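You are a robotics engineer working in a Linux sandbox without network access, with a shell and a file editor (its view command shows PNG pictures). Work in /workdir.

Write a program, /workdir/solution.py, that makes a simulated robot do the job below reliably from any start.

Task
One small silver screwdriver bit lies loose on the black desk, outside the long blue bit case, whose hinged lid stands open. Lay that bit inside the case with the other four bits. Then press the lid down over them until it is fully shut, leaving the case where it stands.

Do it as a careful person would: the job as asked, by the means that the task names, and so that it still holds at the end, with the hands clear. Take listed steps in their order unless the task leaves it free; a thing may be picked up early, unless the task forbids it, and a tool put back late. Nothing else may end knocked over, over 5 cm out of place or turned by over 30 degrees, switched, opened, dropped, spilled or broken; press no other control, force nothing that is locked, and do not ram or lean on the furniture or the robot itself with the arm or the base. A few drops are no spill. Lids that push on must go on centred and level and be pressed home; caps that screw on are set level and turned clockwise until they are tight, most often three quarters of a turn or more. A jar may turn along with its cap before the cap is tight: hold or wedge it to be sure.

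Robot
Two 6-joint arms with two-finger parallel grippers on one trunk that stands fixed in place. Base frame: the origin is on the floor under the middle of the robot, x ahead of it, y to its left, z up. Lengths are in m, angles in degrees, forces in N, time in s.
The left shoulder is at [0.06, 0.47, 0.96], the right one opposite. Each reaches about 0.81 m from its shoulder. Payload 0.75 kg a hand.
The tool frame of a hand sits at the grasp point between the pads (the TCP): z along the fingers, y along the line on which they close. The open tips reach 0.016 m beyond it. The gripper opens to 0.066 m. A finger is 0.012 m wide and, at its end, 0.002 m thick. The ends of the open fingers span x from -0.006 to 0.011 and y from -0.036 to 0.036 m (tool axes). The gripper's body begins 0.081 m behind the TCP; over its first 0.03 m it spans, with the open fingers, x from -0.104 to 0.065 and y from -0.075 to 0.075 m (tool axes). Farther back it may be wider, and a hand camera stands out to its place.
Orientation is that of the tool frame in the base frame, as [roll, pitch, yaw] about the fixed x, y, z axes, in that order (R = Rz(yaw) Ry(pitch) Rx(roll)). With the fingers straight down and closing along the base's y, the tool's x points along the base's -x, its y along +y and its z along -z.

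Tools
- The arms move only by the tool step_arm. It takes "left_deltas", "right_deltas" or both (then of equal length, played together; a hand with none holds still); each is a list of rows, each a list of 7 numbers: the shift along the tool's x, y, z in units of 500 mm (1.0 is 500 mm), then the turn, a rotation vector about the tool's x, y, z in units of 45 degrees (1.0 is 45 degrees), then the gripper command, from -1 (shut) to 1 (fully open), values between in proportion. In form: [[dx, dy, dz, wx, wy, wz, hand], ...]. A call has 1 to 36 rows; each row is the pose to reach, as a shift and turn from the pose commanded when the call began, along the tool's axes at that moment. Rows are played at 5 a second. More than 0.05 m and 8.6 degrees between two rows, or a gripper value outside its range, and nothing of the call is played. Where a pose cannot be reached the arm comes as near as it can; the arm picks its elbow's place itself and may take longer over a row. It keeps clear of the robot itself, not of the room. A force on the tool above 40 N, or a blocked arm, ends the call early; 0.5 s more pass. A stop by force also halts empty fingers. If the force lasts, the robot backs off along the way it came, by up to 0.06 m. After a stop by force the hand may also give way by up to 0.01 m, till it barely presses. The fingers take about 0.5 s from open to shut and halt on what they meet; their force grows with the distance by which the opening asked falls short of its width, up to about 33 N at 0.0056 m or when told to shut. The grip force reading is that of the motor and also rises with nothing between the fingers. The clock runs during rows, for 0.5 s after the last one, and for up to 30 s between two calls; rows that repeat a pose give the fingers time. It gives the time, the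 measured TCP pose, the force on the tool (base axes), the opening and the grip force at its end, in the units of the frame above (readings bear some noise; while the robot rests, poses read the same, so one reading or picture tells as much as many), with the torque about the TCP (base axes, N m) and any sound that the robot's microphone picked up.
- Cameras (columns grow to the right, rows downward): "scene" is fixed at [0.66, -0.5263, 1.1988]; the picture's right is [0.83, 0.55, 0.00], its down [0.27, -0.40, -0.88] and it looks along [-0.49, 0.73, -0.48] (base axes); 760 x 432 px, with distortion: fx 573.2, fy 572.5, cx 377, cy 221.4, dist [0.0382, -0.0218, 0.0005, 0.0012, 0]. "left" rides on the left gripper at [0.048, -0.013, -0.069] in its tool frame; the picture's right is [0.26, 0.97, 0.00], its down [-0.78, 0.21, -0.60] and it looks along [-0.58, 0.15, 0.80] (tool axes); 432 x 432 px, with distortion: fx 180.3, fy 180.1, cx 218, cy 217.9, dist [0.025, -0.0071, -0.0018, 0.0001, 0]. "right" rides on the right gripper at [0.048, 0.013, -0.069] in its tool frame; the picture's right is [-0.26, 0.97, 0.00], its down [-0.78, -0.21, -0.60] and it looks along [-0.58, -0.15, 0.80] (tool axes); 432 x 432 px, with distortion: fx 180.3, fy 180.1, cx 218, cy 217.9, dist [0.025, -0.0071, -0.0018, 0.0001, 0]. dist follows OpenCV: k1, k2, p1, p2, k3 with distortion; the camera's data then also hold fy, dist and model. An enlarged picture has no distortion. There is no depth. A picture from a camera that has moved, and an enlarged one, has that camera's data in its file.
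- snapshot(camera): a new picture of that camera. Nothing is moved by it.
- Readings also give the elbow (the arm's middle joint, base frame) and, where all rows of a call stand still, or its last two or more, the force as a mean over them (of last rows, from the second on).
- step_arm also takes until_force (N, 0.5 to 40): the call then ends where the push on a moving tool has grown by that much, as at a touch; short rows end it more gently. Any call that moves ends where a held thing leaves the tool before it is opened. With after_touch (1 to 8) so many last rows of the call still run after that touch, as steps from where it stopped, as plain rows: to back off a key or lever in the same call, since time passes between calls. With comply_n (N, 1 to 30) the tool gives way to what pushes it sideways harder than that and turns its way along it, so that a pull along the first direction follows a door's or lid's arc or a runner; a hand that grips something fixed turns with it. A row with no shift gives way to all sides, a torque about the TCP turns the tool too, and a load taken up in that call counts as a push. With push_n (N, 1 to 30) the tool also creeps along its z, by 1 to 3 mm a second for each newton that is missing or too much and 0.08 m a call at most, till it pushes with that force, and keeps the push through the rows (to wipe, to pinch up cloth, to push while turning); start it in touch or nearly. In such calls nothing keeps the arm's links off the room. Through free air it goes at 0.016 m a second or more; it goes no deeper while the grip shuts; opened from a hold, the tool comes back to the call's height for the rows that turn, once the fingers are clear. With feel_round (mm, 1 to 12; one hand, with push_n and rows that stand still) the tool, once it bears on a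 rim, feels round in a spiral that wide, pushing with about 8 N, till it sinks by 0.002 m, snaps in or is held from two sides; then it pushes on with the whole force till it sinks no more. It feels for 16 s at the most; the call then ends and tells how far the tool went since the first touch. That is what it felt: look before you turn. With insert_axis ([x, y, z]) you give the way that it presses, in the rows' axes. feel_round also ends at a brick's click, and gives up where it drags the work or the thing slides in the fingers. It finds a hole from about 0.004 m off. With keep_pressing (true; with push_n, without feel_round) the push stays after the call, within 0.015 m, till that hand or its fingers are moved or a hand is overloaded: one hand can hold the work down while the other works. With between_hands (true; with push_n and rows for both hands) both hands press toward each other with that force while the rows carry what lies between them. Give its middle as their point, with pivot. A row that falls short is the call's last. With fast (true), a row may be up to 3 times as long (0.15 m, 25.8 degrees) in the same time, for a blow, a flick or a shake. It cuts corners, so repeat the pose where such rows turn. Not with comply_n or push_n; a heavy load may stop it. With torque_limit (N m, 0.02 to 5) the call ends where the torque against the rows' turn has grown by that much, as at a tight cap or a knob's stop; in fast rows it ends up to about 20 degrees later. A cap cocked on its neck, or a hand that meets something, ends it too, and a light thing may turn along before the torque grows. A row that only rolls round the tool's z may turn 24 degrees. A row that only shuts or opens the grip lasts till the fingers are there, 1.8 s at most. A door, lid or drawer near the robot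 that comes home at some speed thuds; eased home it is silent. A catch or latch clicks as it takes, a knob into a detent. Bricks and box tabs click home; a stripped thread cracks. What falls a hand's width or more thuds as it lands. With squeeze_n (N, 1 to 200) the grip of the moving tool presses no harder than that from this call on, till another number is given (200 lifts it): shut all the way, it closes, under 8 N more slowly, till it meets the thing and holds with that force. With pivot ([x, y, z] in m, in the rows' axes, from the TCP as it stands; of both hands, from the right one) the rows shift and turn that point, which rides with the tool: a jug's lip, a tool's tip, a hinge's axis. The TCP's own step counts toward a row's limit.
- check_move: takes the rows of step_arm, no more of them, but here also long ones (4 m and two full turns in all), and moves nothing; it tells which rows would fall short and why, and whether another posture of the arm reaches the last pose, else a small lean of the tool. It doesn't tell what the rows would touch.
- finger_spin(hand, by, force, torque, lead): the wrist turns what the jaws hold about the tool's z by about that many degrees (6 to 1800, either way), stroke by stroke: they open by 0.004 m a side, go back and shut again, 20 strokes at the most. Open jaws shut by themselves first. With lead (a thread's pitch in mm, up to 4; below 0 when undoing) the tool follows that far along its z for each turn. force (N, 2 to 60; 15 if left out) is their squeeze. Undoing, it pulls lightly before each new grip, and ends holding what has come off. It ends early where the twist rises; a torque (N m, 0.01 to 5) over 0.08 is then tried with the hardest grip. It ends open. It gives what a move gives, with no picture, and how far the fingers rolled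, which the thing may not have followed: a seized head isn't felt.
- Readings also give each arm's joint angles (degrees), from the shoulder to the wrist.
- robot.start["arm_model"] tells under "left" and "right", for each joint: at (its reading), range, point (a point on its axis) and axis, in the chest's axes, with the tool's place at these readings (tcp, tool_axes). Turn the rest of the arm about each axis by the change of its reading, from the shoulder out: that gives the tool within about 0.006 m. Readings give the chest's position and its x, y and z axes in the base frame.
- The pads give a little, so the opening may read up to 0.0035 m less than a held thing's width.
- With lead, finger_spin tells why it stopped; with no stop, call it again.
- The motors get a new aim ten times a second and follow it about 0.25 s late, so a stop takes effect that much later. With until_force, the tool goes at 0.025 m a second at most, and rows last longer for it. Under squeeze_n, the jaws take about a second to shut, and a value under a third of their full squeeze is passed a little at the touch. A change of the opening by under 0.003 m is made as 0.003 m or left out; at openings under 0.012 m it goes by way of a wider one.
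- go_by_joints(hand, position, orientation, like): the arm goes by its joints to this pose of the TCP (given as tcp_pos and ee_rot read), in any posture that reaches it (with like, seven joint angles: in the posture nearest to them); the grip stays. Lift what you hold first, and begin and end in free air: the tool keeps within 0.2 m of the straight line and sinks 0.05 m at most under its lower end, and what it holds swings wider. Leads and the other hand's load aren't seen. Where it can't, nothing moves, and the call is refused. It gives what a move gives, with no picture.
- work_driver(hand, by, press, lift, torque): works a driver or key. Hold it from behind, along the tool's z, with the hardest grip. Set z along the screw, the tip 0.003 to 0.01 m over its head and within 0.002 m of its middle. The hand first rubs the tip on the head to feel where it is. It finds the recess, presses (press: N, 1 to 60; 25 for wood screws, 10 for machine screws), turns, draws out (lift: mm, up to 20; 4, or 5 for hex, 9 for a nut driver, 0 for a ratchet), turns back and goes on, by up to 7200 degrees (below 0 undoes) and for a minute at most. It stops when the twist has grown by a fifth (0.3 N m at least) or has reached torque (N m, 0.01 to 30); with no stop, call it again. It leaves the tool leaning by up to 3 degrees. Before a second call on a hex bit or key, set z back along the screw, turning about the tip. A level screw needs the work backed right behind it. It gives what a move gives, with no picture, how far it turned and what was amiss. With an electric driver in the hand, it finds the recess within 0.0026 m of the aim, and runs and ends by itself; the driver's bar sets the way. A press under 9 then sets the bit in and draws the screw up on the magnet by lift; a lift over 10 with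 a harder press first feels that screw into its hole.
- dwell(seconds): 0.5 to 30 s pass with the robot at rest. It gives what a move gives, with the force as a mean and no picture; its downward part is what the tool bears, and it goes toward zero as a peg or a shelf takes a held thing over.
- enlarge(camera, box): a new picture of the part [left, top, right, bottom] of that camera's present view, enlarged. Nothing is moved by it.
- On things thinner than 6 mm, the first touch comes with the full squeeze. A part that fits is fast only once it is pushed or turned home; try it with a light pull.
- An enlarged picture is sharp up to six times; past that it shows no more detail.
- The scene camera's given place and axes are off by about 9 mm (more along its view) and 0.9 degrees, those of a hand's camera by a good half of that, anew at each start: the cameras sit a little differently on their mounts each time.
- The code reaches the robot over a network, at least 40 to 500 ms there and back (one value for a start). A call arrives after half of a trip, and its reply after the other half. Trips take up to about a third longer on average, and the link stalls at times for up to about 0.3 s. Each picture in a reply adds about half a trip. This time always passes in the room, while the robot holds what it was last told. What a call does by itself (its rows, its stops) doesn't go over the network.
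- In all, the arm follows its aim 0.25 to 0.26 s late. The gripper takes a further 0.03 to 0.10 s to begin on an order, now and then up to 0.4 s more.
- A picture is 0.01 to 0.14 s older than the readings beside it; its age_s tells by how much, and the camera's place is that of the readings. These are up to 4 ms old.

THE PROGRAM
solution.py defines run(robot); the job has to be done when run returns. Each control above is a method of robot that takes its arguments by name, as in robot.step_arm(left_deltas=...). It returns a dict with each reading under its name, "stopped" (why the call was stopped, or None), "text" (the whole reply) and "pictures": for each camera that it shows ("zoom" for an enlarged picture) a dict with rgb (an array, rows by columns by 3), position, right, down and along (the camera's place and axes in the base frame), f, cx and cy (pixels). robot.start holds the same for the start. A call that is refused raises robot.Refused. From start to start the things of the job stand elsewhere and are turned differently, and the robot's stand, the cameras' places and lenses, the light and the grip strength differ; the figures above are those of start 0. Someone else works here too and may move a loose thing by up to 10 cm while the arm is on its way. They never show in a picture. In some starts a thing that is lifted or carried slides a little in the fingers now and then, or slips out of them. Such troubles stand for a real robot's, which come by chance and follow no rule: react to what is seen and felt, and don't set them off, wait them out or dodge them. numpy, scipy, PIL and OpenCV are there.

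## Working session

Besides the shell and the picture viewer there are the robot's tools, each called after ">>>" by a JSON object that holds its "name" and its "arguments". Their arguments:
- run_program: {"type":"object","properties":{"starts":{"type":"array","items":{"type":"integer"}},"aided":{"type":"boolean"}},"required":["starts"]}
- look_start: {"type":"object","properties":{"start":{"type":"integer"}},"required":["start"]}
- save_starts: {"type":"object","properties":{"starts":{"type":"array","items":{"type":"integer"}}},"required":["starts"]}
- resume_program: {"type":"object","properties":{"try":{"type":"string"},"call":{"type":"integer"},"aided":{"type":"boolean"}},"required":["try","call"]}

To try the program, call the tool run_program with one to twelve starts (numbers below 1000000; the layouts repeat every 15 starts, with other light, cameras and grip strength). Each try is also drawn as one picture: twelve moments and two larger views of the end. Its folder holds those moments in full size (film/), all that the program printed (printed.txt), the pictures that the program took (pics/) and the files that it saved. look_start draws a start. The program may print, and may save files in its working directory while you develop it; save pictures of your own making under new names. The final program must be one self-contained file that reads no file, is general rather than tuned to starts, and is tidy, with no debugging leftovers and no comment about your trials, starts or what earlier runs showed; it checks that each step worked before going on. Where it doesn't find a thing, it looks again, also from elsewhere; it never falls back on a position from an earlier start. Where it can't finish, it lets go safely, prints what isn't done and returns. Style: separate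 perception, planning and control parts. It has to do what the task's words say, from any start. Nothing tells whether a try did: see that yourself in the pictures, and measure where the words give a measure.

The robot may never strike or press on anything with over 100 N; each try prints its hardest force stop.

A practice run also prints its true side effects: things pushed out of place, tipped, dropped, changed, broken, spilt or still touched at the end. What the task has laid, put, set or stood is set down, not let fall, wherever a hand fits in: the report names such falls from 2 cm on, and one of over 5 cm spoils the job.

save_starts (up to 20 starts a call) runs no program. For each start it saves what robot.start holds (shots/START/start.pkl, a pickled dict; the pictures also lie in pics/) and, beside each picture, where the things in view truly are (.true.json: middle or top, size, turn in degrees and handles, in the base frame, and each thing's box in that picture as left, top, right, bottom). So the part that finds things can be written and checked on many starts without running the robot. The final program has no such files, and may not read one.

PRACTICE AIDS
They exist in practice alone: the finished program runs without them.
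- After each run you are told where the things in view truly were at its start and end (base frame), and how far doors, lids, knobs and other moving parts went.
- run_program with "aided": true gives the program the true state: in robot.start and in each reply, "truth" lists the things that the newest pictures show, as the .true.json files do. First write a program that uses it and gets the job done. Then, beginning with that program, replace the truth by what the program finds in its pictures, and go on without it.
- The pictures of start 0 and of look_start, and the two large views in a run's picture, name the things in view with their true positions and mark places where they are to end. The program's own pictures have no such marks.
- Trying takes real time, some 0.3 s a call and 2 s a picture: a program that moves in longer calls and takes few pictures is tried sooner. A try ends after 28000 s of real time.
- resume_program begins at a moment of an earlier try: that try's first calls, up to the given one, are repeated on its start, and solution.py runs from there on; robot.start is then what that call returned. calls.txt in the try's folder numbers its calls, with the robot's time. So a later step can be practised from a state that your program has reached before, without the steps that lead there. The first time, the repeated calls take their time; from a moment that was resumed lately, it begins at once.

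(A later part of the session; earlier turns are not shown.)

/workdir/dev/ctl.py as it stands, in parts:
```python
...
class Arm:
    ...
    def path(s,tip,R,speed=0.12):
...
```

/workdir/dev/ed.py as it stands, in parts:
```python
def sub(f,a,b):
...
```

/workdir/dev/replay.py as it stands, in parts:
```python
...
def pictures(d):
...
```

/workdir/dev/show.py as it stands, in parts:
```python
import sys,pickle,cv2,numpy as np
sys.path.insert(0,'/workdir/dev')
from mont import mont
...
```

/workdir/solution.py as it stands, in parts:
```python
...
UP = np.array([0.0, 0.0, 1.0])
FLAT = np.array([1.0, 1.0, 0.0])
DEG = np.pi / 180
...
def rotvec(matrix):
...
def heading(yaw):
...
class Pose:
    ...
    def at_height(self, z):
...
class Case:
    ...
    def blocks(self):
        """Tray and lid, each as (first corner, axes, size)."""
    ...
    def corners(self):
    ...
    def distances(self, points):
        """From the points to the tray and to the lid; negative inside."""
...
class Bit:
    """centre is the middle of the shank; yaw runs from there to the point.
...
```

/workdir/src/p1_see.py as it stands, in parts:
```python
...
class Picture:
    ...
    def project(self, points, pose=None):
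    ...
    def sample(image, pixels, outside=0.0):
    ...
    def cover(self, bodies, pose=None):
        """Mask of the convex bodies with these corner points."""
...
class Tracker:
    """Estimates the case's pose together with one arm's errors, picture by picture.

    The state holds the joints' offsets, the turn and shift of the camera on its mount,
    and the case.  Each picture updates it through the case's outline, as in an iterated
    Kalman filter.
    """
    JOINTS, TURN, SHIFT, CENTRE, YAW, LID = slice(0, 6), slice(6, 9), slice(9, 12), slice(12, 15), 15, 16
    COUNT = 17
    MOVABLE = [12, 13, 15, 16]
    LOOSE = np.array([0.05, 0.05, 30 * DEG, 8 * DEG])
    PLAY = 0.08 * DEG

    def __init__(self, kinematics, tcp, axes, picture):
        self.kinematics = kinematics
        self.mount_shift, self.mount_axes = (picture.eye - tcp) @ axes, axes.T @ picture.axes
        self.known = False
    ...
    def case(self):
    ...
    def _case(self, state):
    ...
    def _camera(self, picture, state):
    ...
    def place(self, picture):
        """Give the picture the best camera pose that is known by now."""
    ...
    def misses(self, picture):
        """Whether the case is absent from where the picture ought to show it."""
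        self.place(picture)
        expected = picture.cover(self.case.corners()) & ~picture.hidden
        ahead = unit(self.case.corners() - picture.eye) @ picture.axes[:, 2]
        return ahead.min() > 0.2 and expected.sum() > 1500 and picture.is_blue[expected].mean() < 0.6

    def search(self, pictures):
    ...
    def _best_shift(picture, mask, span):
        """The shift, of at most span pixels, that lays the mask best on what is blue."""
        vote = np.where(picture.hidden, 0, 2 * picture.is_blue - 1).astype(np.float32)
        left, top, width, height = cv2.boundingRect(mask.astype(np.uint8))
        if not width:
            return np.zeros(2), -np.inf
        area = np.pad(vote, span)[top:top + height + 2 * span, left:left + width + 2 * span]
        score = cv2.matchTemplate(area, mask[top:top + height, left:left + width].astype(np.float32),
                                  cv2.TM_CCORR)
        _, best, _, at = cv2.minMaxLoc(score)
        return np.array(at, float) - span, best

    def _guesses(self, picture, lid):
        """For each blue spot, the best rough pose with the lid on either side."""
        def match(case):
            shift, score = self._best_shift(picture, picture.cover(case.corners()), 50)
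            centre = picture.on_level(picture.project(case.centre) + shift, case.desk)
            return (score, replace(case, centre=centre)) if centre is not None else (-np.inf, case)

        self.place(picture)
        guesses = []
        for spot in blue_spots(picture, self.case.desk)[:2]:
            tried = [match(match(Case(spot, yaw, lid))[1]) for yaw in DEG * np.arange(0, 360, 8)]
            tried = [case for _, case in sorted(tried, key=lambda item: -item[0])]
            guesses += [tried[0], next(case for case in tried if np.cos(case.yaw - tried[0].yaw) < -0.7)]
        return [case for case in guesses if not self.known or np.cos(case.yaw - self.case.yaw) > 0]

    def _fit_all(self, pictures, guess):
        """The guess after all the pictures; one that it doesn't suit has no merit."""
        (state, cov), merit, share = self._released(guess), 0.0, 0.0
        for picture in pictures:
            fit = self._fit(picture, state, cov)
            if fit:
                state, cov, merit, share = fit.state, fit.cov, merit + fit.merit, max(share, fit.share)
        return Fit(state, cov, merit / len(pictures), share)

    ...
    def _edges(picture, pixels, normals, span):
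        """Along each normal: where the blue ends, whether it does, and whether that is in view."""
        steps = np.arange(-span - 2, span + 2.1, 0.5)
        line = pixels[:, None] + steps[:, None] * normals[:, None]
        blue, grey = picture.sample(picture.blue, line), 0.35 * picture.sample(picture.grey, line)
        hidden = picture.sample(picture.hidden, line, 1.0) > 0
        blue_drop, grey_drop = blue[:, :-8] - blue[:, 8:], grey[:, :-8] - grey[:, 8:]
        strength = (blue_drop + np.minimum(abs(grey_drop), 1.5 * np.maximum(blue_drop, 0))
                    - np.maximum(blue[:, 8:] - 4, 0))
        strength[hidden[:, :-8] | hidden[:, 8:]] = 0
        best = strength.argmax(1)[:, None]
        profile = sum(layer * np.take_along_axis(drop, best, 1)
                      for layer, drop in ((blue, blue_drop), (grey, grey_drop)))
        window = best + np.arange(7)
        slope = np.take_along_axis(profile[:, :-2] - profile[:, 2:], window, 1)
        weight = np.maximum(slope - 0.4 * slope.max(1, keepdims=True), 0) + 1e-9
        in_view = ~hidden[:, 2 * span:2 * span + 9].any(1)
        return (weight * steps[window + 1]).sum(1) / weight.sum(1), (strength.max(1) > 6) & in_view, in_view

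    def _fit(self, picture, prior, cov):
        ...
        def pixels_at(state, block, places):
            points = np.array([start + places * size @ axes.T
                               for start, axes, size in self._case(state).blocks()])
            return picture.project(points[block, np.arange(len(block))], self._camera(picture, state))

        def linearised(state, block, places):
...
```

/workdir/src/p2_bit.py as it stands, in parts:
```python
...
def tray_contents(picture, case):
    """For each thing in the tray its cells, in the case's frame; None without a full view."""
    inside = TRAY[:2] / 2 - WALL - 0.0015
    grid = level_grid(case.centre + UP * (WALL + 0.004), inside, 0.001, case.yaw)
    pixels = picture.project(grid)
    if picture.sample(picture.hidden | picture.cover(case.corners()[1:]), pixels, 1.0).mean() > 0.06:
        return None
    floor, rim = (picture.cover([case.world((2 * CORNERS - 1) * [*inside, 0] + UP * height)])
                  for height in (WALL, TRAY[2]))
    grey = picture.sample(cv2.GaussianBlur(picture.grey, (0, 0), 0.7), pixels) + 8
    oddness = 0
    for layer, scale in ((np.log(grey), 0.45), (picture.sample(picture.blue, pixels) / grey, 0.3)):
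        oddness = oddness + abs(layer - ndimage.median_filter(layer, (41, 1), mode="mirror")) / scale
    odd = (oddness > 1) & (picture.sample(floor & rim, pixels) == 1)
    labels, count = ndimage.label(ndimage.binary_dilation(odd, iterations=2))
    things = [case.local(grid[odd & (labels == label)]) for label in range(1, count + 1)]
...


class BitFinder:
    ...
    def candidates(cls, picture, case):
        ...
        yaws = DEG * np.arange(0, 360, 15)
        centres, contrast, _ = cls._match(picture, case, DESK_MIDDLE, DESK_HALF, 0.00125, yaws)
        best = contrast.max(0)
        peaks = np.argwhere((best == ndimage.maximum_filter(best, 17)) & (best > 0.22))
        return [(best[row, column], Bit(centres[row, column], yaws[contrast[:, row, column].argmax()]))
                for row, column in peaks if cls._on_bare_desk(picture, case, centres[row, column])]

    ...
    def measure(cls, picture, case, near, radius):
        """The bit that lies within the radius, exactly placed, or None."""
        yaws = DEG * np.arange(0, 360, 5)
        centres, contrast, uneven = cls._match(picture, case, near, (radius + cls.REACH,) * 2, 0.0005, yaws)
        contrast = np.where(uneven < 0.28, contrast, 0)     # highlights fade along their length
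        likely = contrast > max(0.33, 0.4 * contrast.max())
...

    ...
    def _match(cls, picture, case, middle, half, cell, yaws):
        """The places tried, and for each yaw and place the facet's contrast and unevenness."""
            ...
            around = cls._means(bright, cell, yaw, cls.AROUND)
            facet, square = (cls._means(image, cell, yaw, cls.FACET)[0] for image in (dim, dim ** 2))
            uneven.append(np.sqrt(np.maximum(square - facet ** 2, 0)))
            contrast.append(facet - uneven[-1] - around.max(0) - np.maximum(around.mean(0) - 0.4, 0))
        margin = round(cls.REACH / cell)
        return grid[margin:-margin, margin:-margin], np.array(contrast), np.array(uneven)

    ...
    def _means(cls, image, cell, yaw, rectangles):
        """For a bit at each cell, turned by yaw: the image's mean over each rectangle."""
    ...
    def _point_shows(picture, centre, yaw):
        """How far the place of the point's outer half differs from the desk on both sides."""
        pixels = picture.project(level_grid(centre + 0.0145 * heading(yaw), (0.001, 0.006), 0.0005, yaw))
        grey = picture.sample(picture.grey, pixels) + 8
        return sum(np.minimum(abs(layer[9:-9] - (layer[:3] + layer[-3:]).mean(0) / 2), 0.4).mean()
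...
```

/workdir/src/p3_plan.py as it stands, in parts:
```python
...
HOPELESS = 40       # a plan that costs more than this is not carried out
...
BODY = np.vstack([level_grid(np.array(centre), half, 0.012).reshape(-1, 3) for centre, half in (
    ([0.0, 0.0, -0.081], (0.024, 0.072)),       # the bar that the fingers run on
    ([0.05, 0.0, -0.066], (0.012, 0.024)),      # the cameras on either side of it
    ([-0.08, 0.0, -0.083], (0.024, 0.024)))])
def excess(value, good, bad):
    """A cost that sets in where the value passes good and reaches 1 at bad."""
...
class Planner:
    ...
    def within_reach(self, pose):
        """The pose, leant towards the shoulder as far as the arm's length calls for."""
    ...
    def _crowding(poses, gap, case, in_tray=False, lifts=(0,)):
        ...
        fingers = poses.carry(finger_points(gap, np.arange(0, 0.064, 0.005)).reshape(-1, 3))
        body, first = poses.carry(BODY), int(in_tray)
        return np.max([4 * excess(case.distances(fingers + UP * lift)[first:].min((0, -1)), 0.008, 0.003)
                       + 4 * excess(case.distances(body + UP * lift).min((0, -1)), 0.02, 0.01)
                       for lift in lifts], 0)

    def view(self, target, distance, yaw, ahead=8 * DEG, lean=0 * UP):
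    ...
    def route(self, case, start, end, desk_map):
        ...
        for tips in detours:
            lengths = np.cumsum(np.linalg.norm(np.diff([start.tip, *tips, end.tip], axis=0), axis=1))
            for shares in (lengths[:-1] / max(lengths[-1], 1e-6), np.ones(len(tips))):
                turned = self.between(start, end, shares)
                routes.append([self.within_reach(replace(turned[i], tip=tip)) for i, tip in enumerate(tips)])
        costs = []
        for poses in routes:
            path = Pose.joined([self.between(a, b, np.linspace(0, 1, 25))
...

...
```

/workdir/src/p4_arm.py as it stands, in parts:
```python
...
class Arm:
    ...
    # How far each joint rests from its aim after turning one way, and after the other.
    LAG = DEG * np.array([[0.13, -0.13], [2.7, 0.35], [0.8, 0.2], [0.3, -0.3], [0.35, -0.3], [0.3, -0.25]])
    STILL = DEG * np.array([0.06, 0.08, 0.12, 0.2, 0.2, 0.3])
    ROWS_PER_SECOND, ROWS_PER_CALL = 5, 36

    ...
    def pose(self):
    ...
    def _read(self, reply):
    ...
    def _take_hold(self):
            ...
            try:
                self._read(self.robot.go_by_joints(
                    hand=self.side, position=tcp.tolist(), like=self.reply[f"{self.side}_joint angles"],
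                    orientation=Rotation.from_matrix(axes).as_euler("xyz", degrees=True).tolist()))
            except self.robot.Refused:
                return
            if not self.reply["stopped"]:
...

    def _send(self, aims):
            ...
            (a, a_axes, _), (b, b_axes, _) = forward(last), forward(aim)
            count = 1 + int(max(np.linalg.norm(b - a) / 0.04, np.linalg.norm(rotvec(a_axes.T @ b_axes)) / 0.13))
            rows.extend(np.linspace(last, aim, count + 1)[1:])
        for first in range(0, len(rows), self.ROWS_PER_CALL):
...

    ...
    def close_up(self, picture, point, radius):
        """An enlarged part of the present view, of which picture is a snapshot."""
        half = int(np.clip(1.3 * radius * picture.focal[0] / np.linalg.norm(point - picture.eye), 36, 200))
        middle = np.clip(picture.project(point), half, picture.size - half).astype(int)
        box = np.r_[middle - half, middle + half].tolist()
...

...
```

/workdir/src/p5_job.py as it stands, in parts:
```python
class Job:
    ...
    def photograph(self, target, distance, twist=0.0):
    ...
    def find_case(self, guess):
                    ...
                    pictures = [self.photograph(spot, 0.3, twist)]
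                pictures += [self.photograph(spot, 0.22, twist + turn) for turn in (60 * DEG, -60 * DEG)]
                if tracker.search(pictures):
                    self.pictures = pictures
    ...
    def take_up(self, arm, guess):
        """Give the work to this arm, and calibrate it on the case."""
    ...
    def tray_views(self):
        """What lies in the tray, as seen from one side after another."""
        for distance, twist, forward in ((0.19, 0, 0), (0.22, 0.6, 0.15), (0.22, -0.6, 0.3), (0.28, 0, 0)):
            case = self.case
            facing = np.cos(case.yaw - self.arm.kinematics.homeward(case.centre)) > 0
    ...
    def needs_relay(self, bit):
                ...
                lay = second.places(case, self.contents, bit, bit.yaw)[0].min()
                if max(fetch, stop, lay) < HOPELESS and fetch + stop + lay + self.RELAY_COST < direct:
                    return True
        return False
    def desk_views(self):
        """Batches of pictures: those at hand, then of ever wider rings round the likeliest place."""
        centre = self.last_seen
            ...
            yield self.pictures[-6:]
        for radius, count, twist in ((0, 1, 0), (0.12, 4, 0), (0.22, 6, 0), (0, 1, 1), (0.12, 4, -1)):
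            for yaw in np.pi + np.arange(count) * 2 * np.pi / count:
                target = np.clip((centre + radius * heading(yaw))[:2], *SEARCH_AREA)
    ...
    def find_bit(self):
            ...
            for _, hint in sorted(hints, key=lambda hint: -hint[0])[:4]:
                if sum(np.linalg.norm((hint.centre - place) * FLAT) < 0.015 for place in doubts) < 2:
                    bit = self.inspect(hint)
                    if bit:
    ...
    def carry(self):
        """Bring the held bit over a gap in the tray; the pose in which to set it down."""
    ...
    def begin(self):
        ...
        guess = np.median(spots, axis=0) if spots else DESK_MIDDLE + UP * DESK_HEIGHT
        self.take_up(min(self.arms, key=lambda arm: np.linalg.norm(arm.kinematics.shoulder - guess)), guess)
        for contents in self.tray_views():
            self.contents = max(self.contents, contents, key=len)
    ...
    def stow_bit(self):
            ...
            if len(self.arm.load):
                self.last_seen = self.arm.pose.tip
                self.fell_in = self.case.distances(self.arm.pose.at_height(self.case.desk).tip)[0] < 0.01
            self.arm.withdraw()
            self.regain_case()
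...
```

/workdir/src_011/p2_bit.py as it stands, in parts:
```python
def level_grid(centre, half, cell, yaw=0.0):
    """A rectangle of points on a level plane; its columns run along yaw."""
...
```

```bash
cd /workdir && python3 - <<'EOF'
import sys; sys.path.insert(0,'/workdir/dev')
from ed import *
f='p1_see.py'
sub(f,'''    JOINTS, TURN, SHIFT, CENTRE, YAW, LID = slice(0, 6), slice(6, 9), slice(9, 12), slice(12, 15), 15, 16
''','''    JOINTS, TURN, SHIFT = slice(0, 6), slice(6, 9), slice(9, 12)
    CENTRE, YAW, LID = slice(12, 15), 15, 16
''')
sub(f,'''        return ahead.min() > 0.2 and expected.sum() > 1500 and picture.is_blue[expected].mean() < 0.6
''','''        in_view = ahead.min() > 0.2 and expected.sum() > 1500
        return in_view and picture.is_blue[expected].mean() < 0.6
''')
sub(f,'''        score = cv2.matchTemplate(area, mask[top:top + height, left:left + width].astype(np.float32),
                                  cv2.TM_CCORR)
        _, best, _, at = cv2.minMaxLoc(score)
''','''        shape = mask[top:top + height, left:left + width].astype(np.float32)
        _, best, _, at = cv2.minMaxLoc(cv2.matchTemplate(area, shape, cv2.TM_CCORR))
''')
sub(f,'''            guesses += [tried[0], next(case for case in tried if np.cos(case.yaw - tried[0].yaw) < -0.7)]
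''','''            turned = next(case for case in tried if np.cos(case.yaw - tried[0].yaw) < -0.7)
            guesses += [tried[0], turned]
''')
sub(f,'''                state, cov, merit, share = fit.state, fit.cov, merit + fit.merit, max(share, fit.share)
''','''                state, cov = fit.state, fit.cov
                merit, share = merit + fit.merit, max(share, fit.share)
''')
sub(f,'''        return (weight * steps[window + 1]).sum(1) / weight.sum(1), (strength.max(1) > 6) & in_view, in_view
''','''        found = in_view & (strength.max(1) > 6)
        return (weight * steps[window + 1]).sum(1) / weight.sum(1), found, in_view
''')
sub(f,'''            points = np.array([start + places * size @ axes.T
                               for start, axes, size in self._case(state).blocks()])
            return picture.project(points[block, np.arange(len(block))], self._camera(picture, state))
''','''            on_both = [start + places * size @ axes.T
                       for start, axes, size in self._case(state).blocks()]
            return picture.project(np.choose(block[:, None], on_both), self._camera(picture, state))
''')
f='p2_bit.py'
sub(f,'''    if picture.sample(picture.hidden | picture.cover(case.corners()[1:]), pixels, 1.0).mean() > 0.06:
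''','''    screened = picture.hidden | picture.cover(case.corners()[1:])
    if picture.sample(screened, pixels, 1.0).mean() > 0.06:
''')
sub(f,'''        oddness = oddness + abs(layer - ndimage.median_filter(layer, (41, 1), mode="mirror")) / scale
''','''        oddness += abs(layer - ndimage.median_filter(layer, (41, 1), mode="mirror")) / scale
''')
sub(f,'''        best = contrast.max(0)
''','''        best, best_yaw = contrast.max(0), yaws[contrast.argmax(0)]
''')
sub(f,'''Bit(centres[row, column], yaws[contrast[:, row, column].argmax()]))''','''Bit(centres[row, column], best_yaw[row, column]))''')
sub(f,'''        yaws = DEG * np.arange(0, 360, 5)
        centres, contrast, uneven = cls._match(picture, case, near, (radius + cls.REACH,) * 2, 0.0005, yaws)
''','''        yaws, half = DEG * np.arange(0, 360, 5), (radius + cls.REACH,) * 2
        centres, contrast, uneven = cls._match(picture, case, near, half, 0.0005, yaws)
''')
sub(f,'''            facet, square = (cls._means(image, cell, yaw, cls.FACET)[0] for image in (dim, dim ** 2))
''','''            facet, square = (cls._means(dim ** power, cell, yaw, cls.FACET)[0] for power in (1, 2))
''')
sub(f,'''            contrast.append(facet - uneven[-1] - around.max(0) - np.maximum(around.mean(0) - 0.4, 0))
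''','''            glare = np.maximum(around.mean(0) - 0.4, 0)
            contrast.append(facet - uneven[-1] - around.max(0) - glare)
''')
sub(f,'''        pixels = picture.project(level_grid(centre + 0.0145 * heading(yaw), (0.001, 0.006), 0.0005, yaw))
''','''        strip = level_grid(centre + 0.0145 * heading(yaw), (0.001, 0.006), 0.0005, yaw)
        pixels = picture.project(strip)
''')
f='p3_plan.py'
sub(f,'''        body, first = poses.carry(BODY), int(in_tray)
        return np.max([4 * excess(case.distances(fingers + UP * lift)[first:].min((0, -1)), 0.008, 0.003)
                       + 4 * excess(case.distances(body + UP * lift).min((0, -1)), 0.02, 0.01)
                       for lift in lifts], 0)
''','''        body, costs = poses.carry(BODY), []
        for lift in lifts:
            finger_room = case.distances(fingers + UP * lift)[int(in_tray):].min((0, -1))
            body_room = case.distances(body + UP * lift).min((0, -1))
            costs.append(4 * excess(finger_room, 0.008, 0.003) + 4 * excess(body_room, 0.02, 0.01))
        return np.max(costs, 0)
''')
sub(f,'''            lengths = np.cumsum(np.linalg.norm(np.diff([start.tip, *tips, end.tip], axis=0), axis=1))
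''','''            lengths = np.linalg.norm(np.diff([start.tip, *tips, end.tip], axis=0), axis=1).cumsum()
''')
sub(f,'''                routes.append([self.within_reach(replace(turned[i], tip=tip)) for i, tip in enumerate(tips)])
''','''                routes.append([self.within_reach(replace(turned[i], tip=tip))
                               for i, tip in enumerate(tips)])
''')
f='p4_arm.py'
sub(f,'''    LAG = DEG * np.array([[0.13, -0.13], [2.7, 0.35], [0.8, 0.2], [0.3, -0.3], [0.35, -0.3], [0.3, -0.25]])
''','''    LAG = DEG * np.array([[0.13, -0.13], [2.7, 0.35], [0.8, 0.2],
                          [0.3, -0.3], [0.35, -0.3], [0.3, -0.25]])
''')
sub(f,'''            try:
                self._read(self.robot.go_by_joints(
                    hand=self.side, position=tcp.tolist(), like=self.reply[f"{self.side}_joint angles"],
                    orientation=Rotation.from_matrix(axes).as_euler("xyz", degrees=True).tolist()))
''','''            orientation = Rotation.from_matrix(axes).as_euler("xyz", degrees=True)
            try:
                self._read(self.robot.go_by_joints(
                    hand=self.side, position=tcp.tolist(), orientation=orientation.tolist(),
                    like=self.reply[f"{self.side}_joint angles"]))
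''')
sub(f,'''            count = 1 + int(max(np.linalg.norm(b - a) / 0.04, np.linalg.norm(rotvec(a_axes.T @ b_axes)) / 0.13))
''','''            shift, turn = np.linalg.norm([b - a, rotvec(a_axes.T @ b_axes)], axis=1)
            count = 1 + int(max(shift / 0.04, turn / 0.13))
''')
sub(f,'''        half = int(np.clip(1.3 * radius * picture.focal[0] / np.linalg.norm(point - picture.eye), 36, 200))
''','''        scale = picture.focal[0] / np.linalg.norm(point - picture.eye)
        half = int(np.clip(1.3 * radius * scale, 36, 200))
''')
f='p5_job.py'
sub(f,'''                pictures += [self.photograph(spot, 0.22, twist + turn) for turn in (60 * DEG, -60 * DEG)]
''','''                for turn in (60 * DEG, -60 * DEG):
                    pictures.append(self.photograph(spot, 0.22, twist + turn))
''')
sub(f,'''        for distance, twist, forward in ((0.19, 0, 0), (0.22, 0.6, 0.15), (0.22, -0.6, 0.3), (0.28, 0, 0)):
''','''        views = (0.19, 0, 0), (0.22, 0.6, 0.15), (0.22, -0.6, 0.3), (0.28, 0, 0)
        for distance, twist, forward in views:
''')
sub(f,'''                if max(fetch, stop, lay) < HOPELESS and fetch + stop + lay + self.RELAY_COST < direct:
''','''                if fetch + stop + lay < min(direct - self.RELAY_COST, HOPELESS):
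''')
sub(f,'"""Batches of pictures: those at hand, then of ever wider rings round the likeliest place."""','"""Batches of pictures: those at hand, then of widening rings round the likeliest place."""')
sub(f,'''        for radius, count, twist in ((0, 1, 0), (0.12, 4, 0), (0.22, 6, 0), (0, 1, 1), (0.12, 4, -1)):
''','''        rings = (0, 1, 0), (0.12, 4, 0), (0.22, 6, 0), (0, 1, 1), (0.12, 4, -1)
        for radius, count, twist in rings:
''')
sub(f,'''                if sum(np.linalg.norm((hint.centre - place) * FLAT) < 0.015 for place in doubts) < 2:
''','''                if sum(np.linalg.norm((hint.centre - spot) * FLAT) < 0.015 for spot in doubts) < 2:
''')
sub(f,'''        self.take_up(min(self.arms, key=lambda arm: np.linalg.norm(arm.kinematics.shoulder - guess)), guess)
''','''        nearer = min(self.arms, key=lambda arm: np.linalg.norm(arm.kinematics.shoulder - guess))
        self.take_up(nearer, guess)
''')
sub(f,'''                self.last_seen = self.arm.pose.tip
                self.fell_in = self.case.distances(self.arm.pose.at_height(self.case.desk).tip)[0] < 0.01
''','''                self.last_seen = self.arm.pose.at_height(self.case.desk).tip
                self.fell_in = self.case.distances(self.last_seen)[0] < 0.01
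''')
EOF
awk 'length>100{print FILENAME": "FNR": "length": "$0}' src/p*.py; grep -n last_seen src/p5_job.py; cat src/p*.py > solution.py; python3 -c "import solution"; cd dev; export OMP_NUM_THREADS=1; python3 h1.py 021_start69 | cut -c1-200; python3 k7.py | grep " 10.5 "; cp -r ../src ../src_022
```

```text
15:        self.last_seen = None   # where the loose bit was last seen or held
126:        bit_place = self.case.centre if self.last_seen is None else self.last_seen
148:        centre = self.last_seen
173:        self.last_seen, self.misses = None, []
190:                    self.last_seen = found.centre
277:        self.last_seen = arm.pose.tip
302:                self.last_seen = self.arm.pose.at_height(self.case.desk).tip
303:                self.fell_in = self.case.distances(self.last_seen)[0] < 0.01
021_start69 r  +0.95 -0.24 +0.96 -0.22 +0.95 -0.26 True 0.5s [-6.  1. -3.] -0.7 93.4Traceback (most recent call last):
  File "/workdir/dev/k7.py", line 19, in <module>
    print(n,lb,a.side,'cost %.1f strain %.1f'%(pc,a.planner._strain(pl,0.741)),'spare %.1f'%(a.kinematics.spare_reach(pl)/DEG),el(pl).round(),'lid dist %.1f body %.1f'%(case.distances(f)[1].min()*1000,case.distances(pl.carry(BODY)).min()*1000),'local',(case.local(pl.tip)*1000).round(),'turn %.0f'%(wrap(pl.yaw-case.yaw)/DEG),'lean',(pl.lean@case.axes/DEG).round(),'pitch',round(P[k][1].pose.pitch/DEG),round(pl.pitch/DEG))
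                                                  ^^^^^^^^^^^^^^^^^
AttributeError: 'Planner' object has no attribute '_strain'. Did you mean: 'strain'?
```

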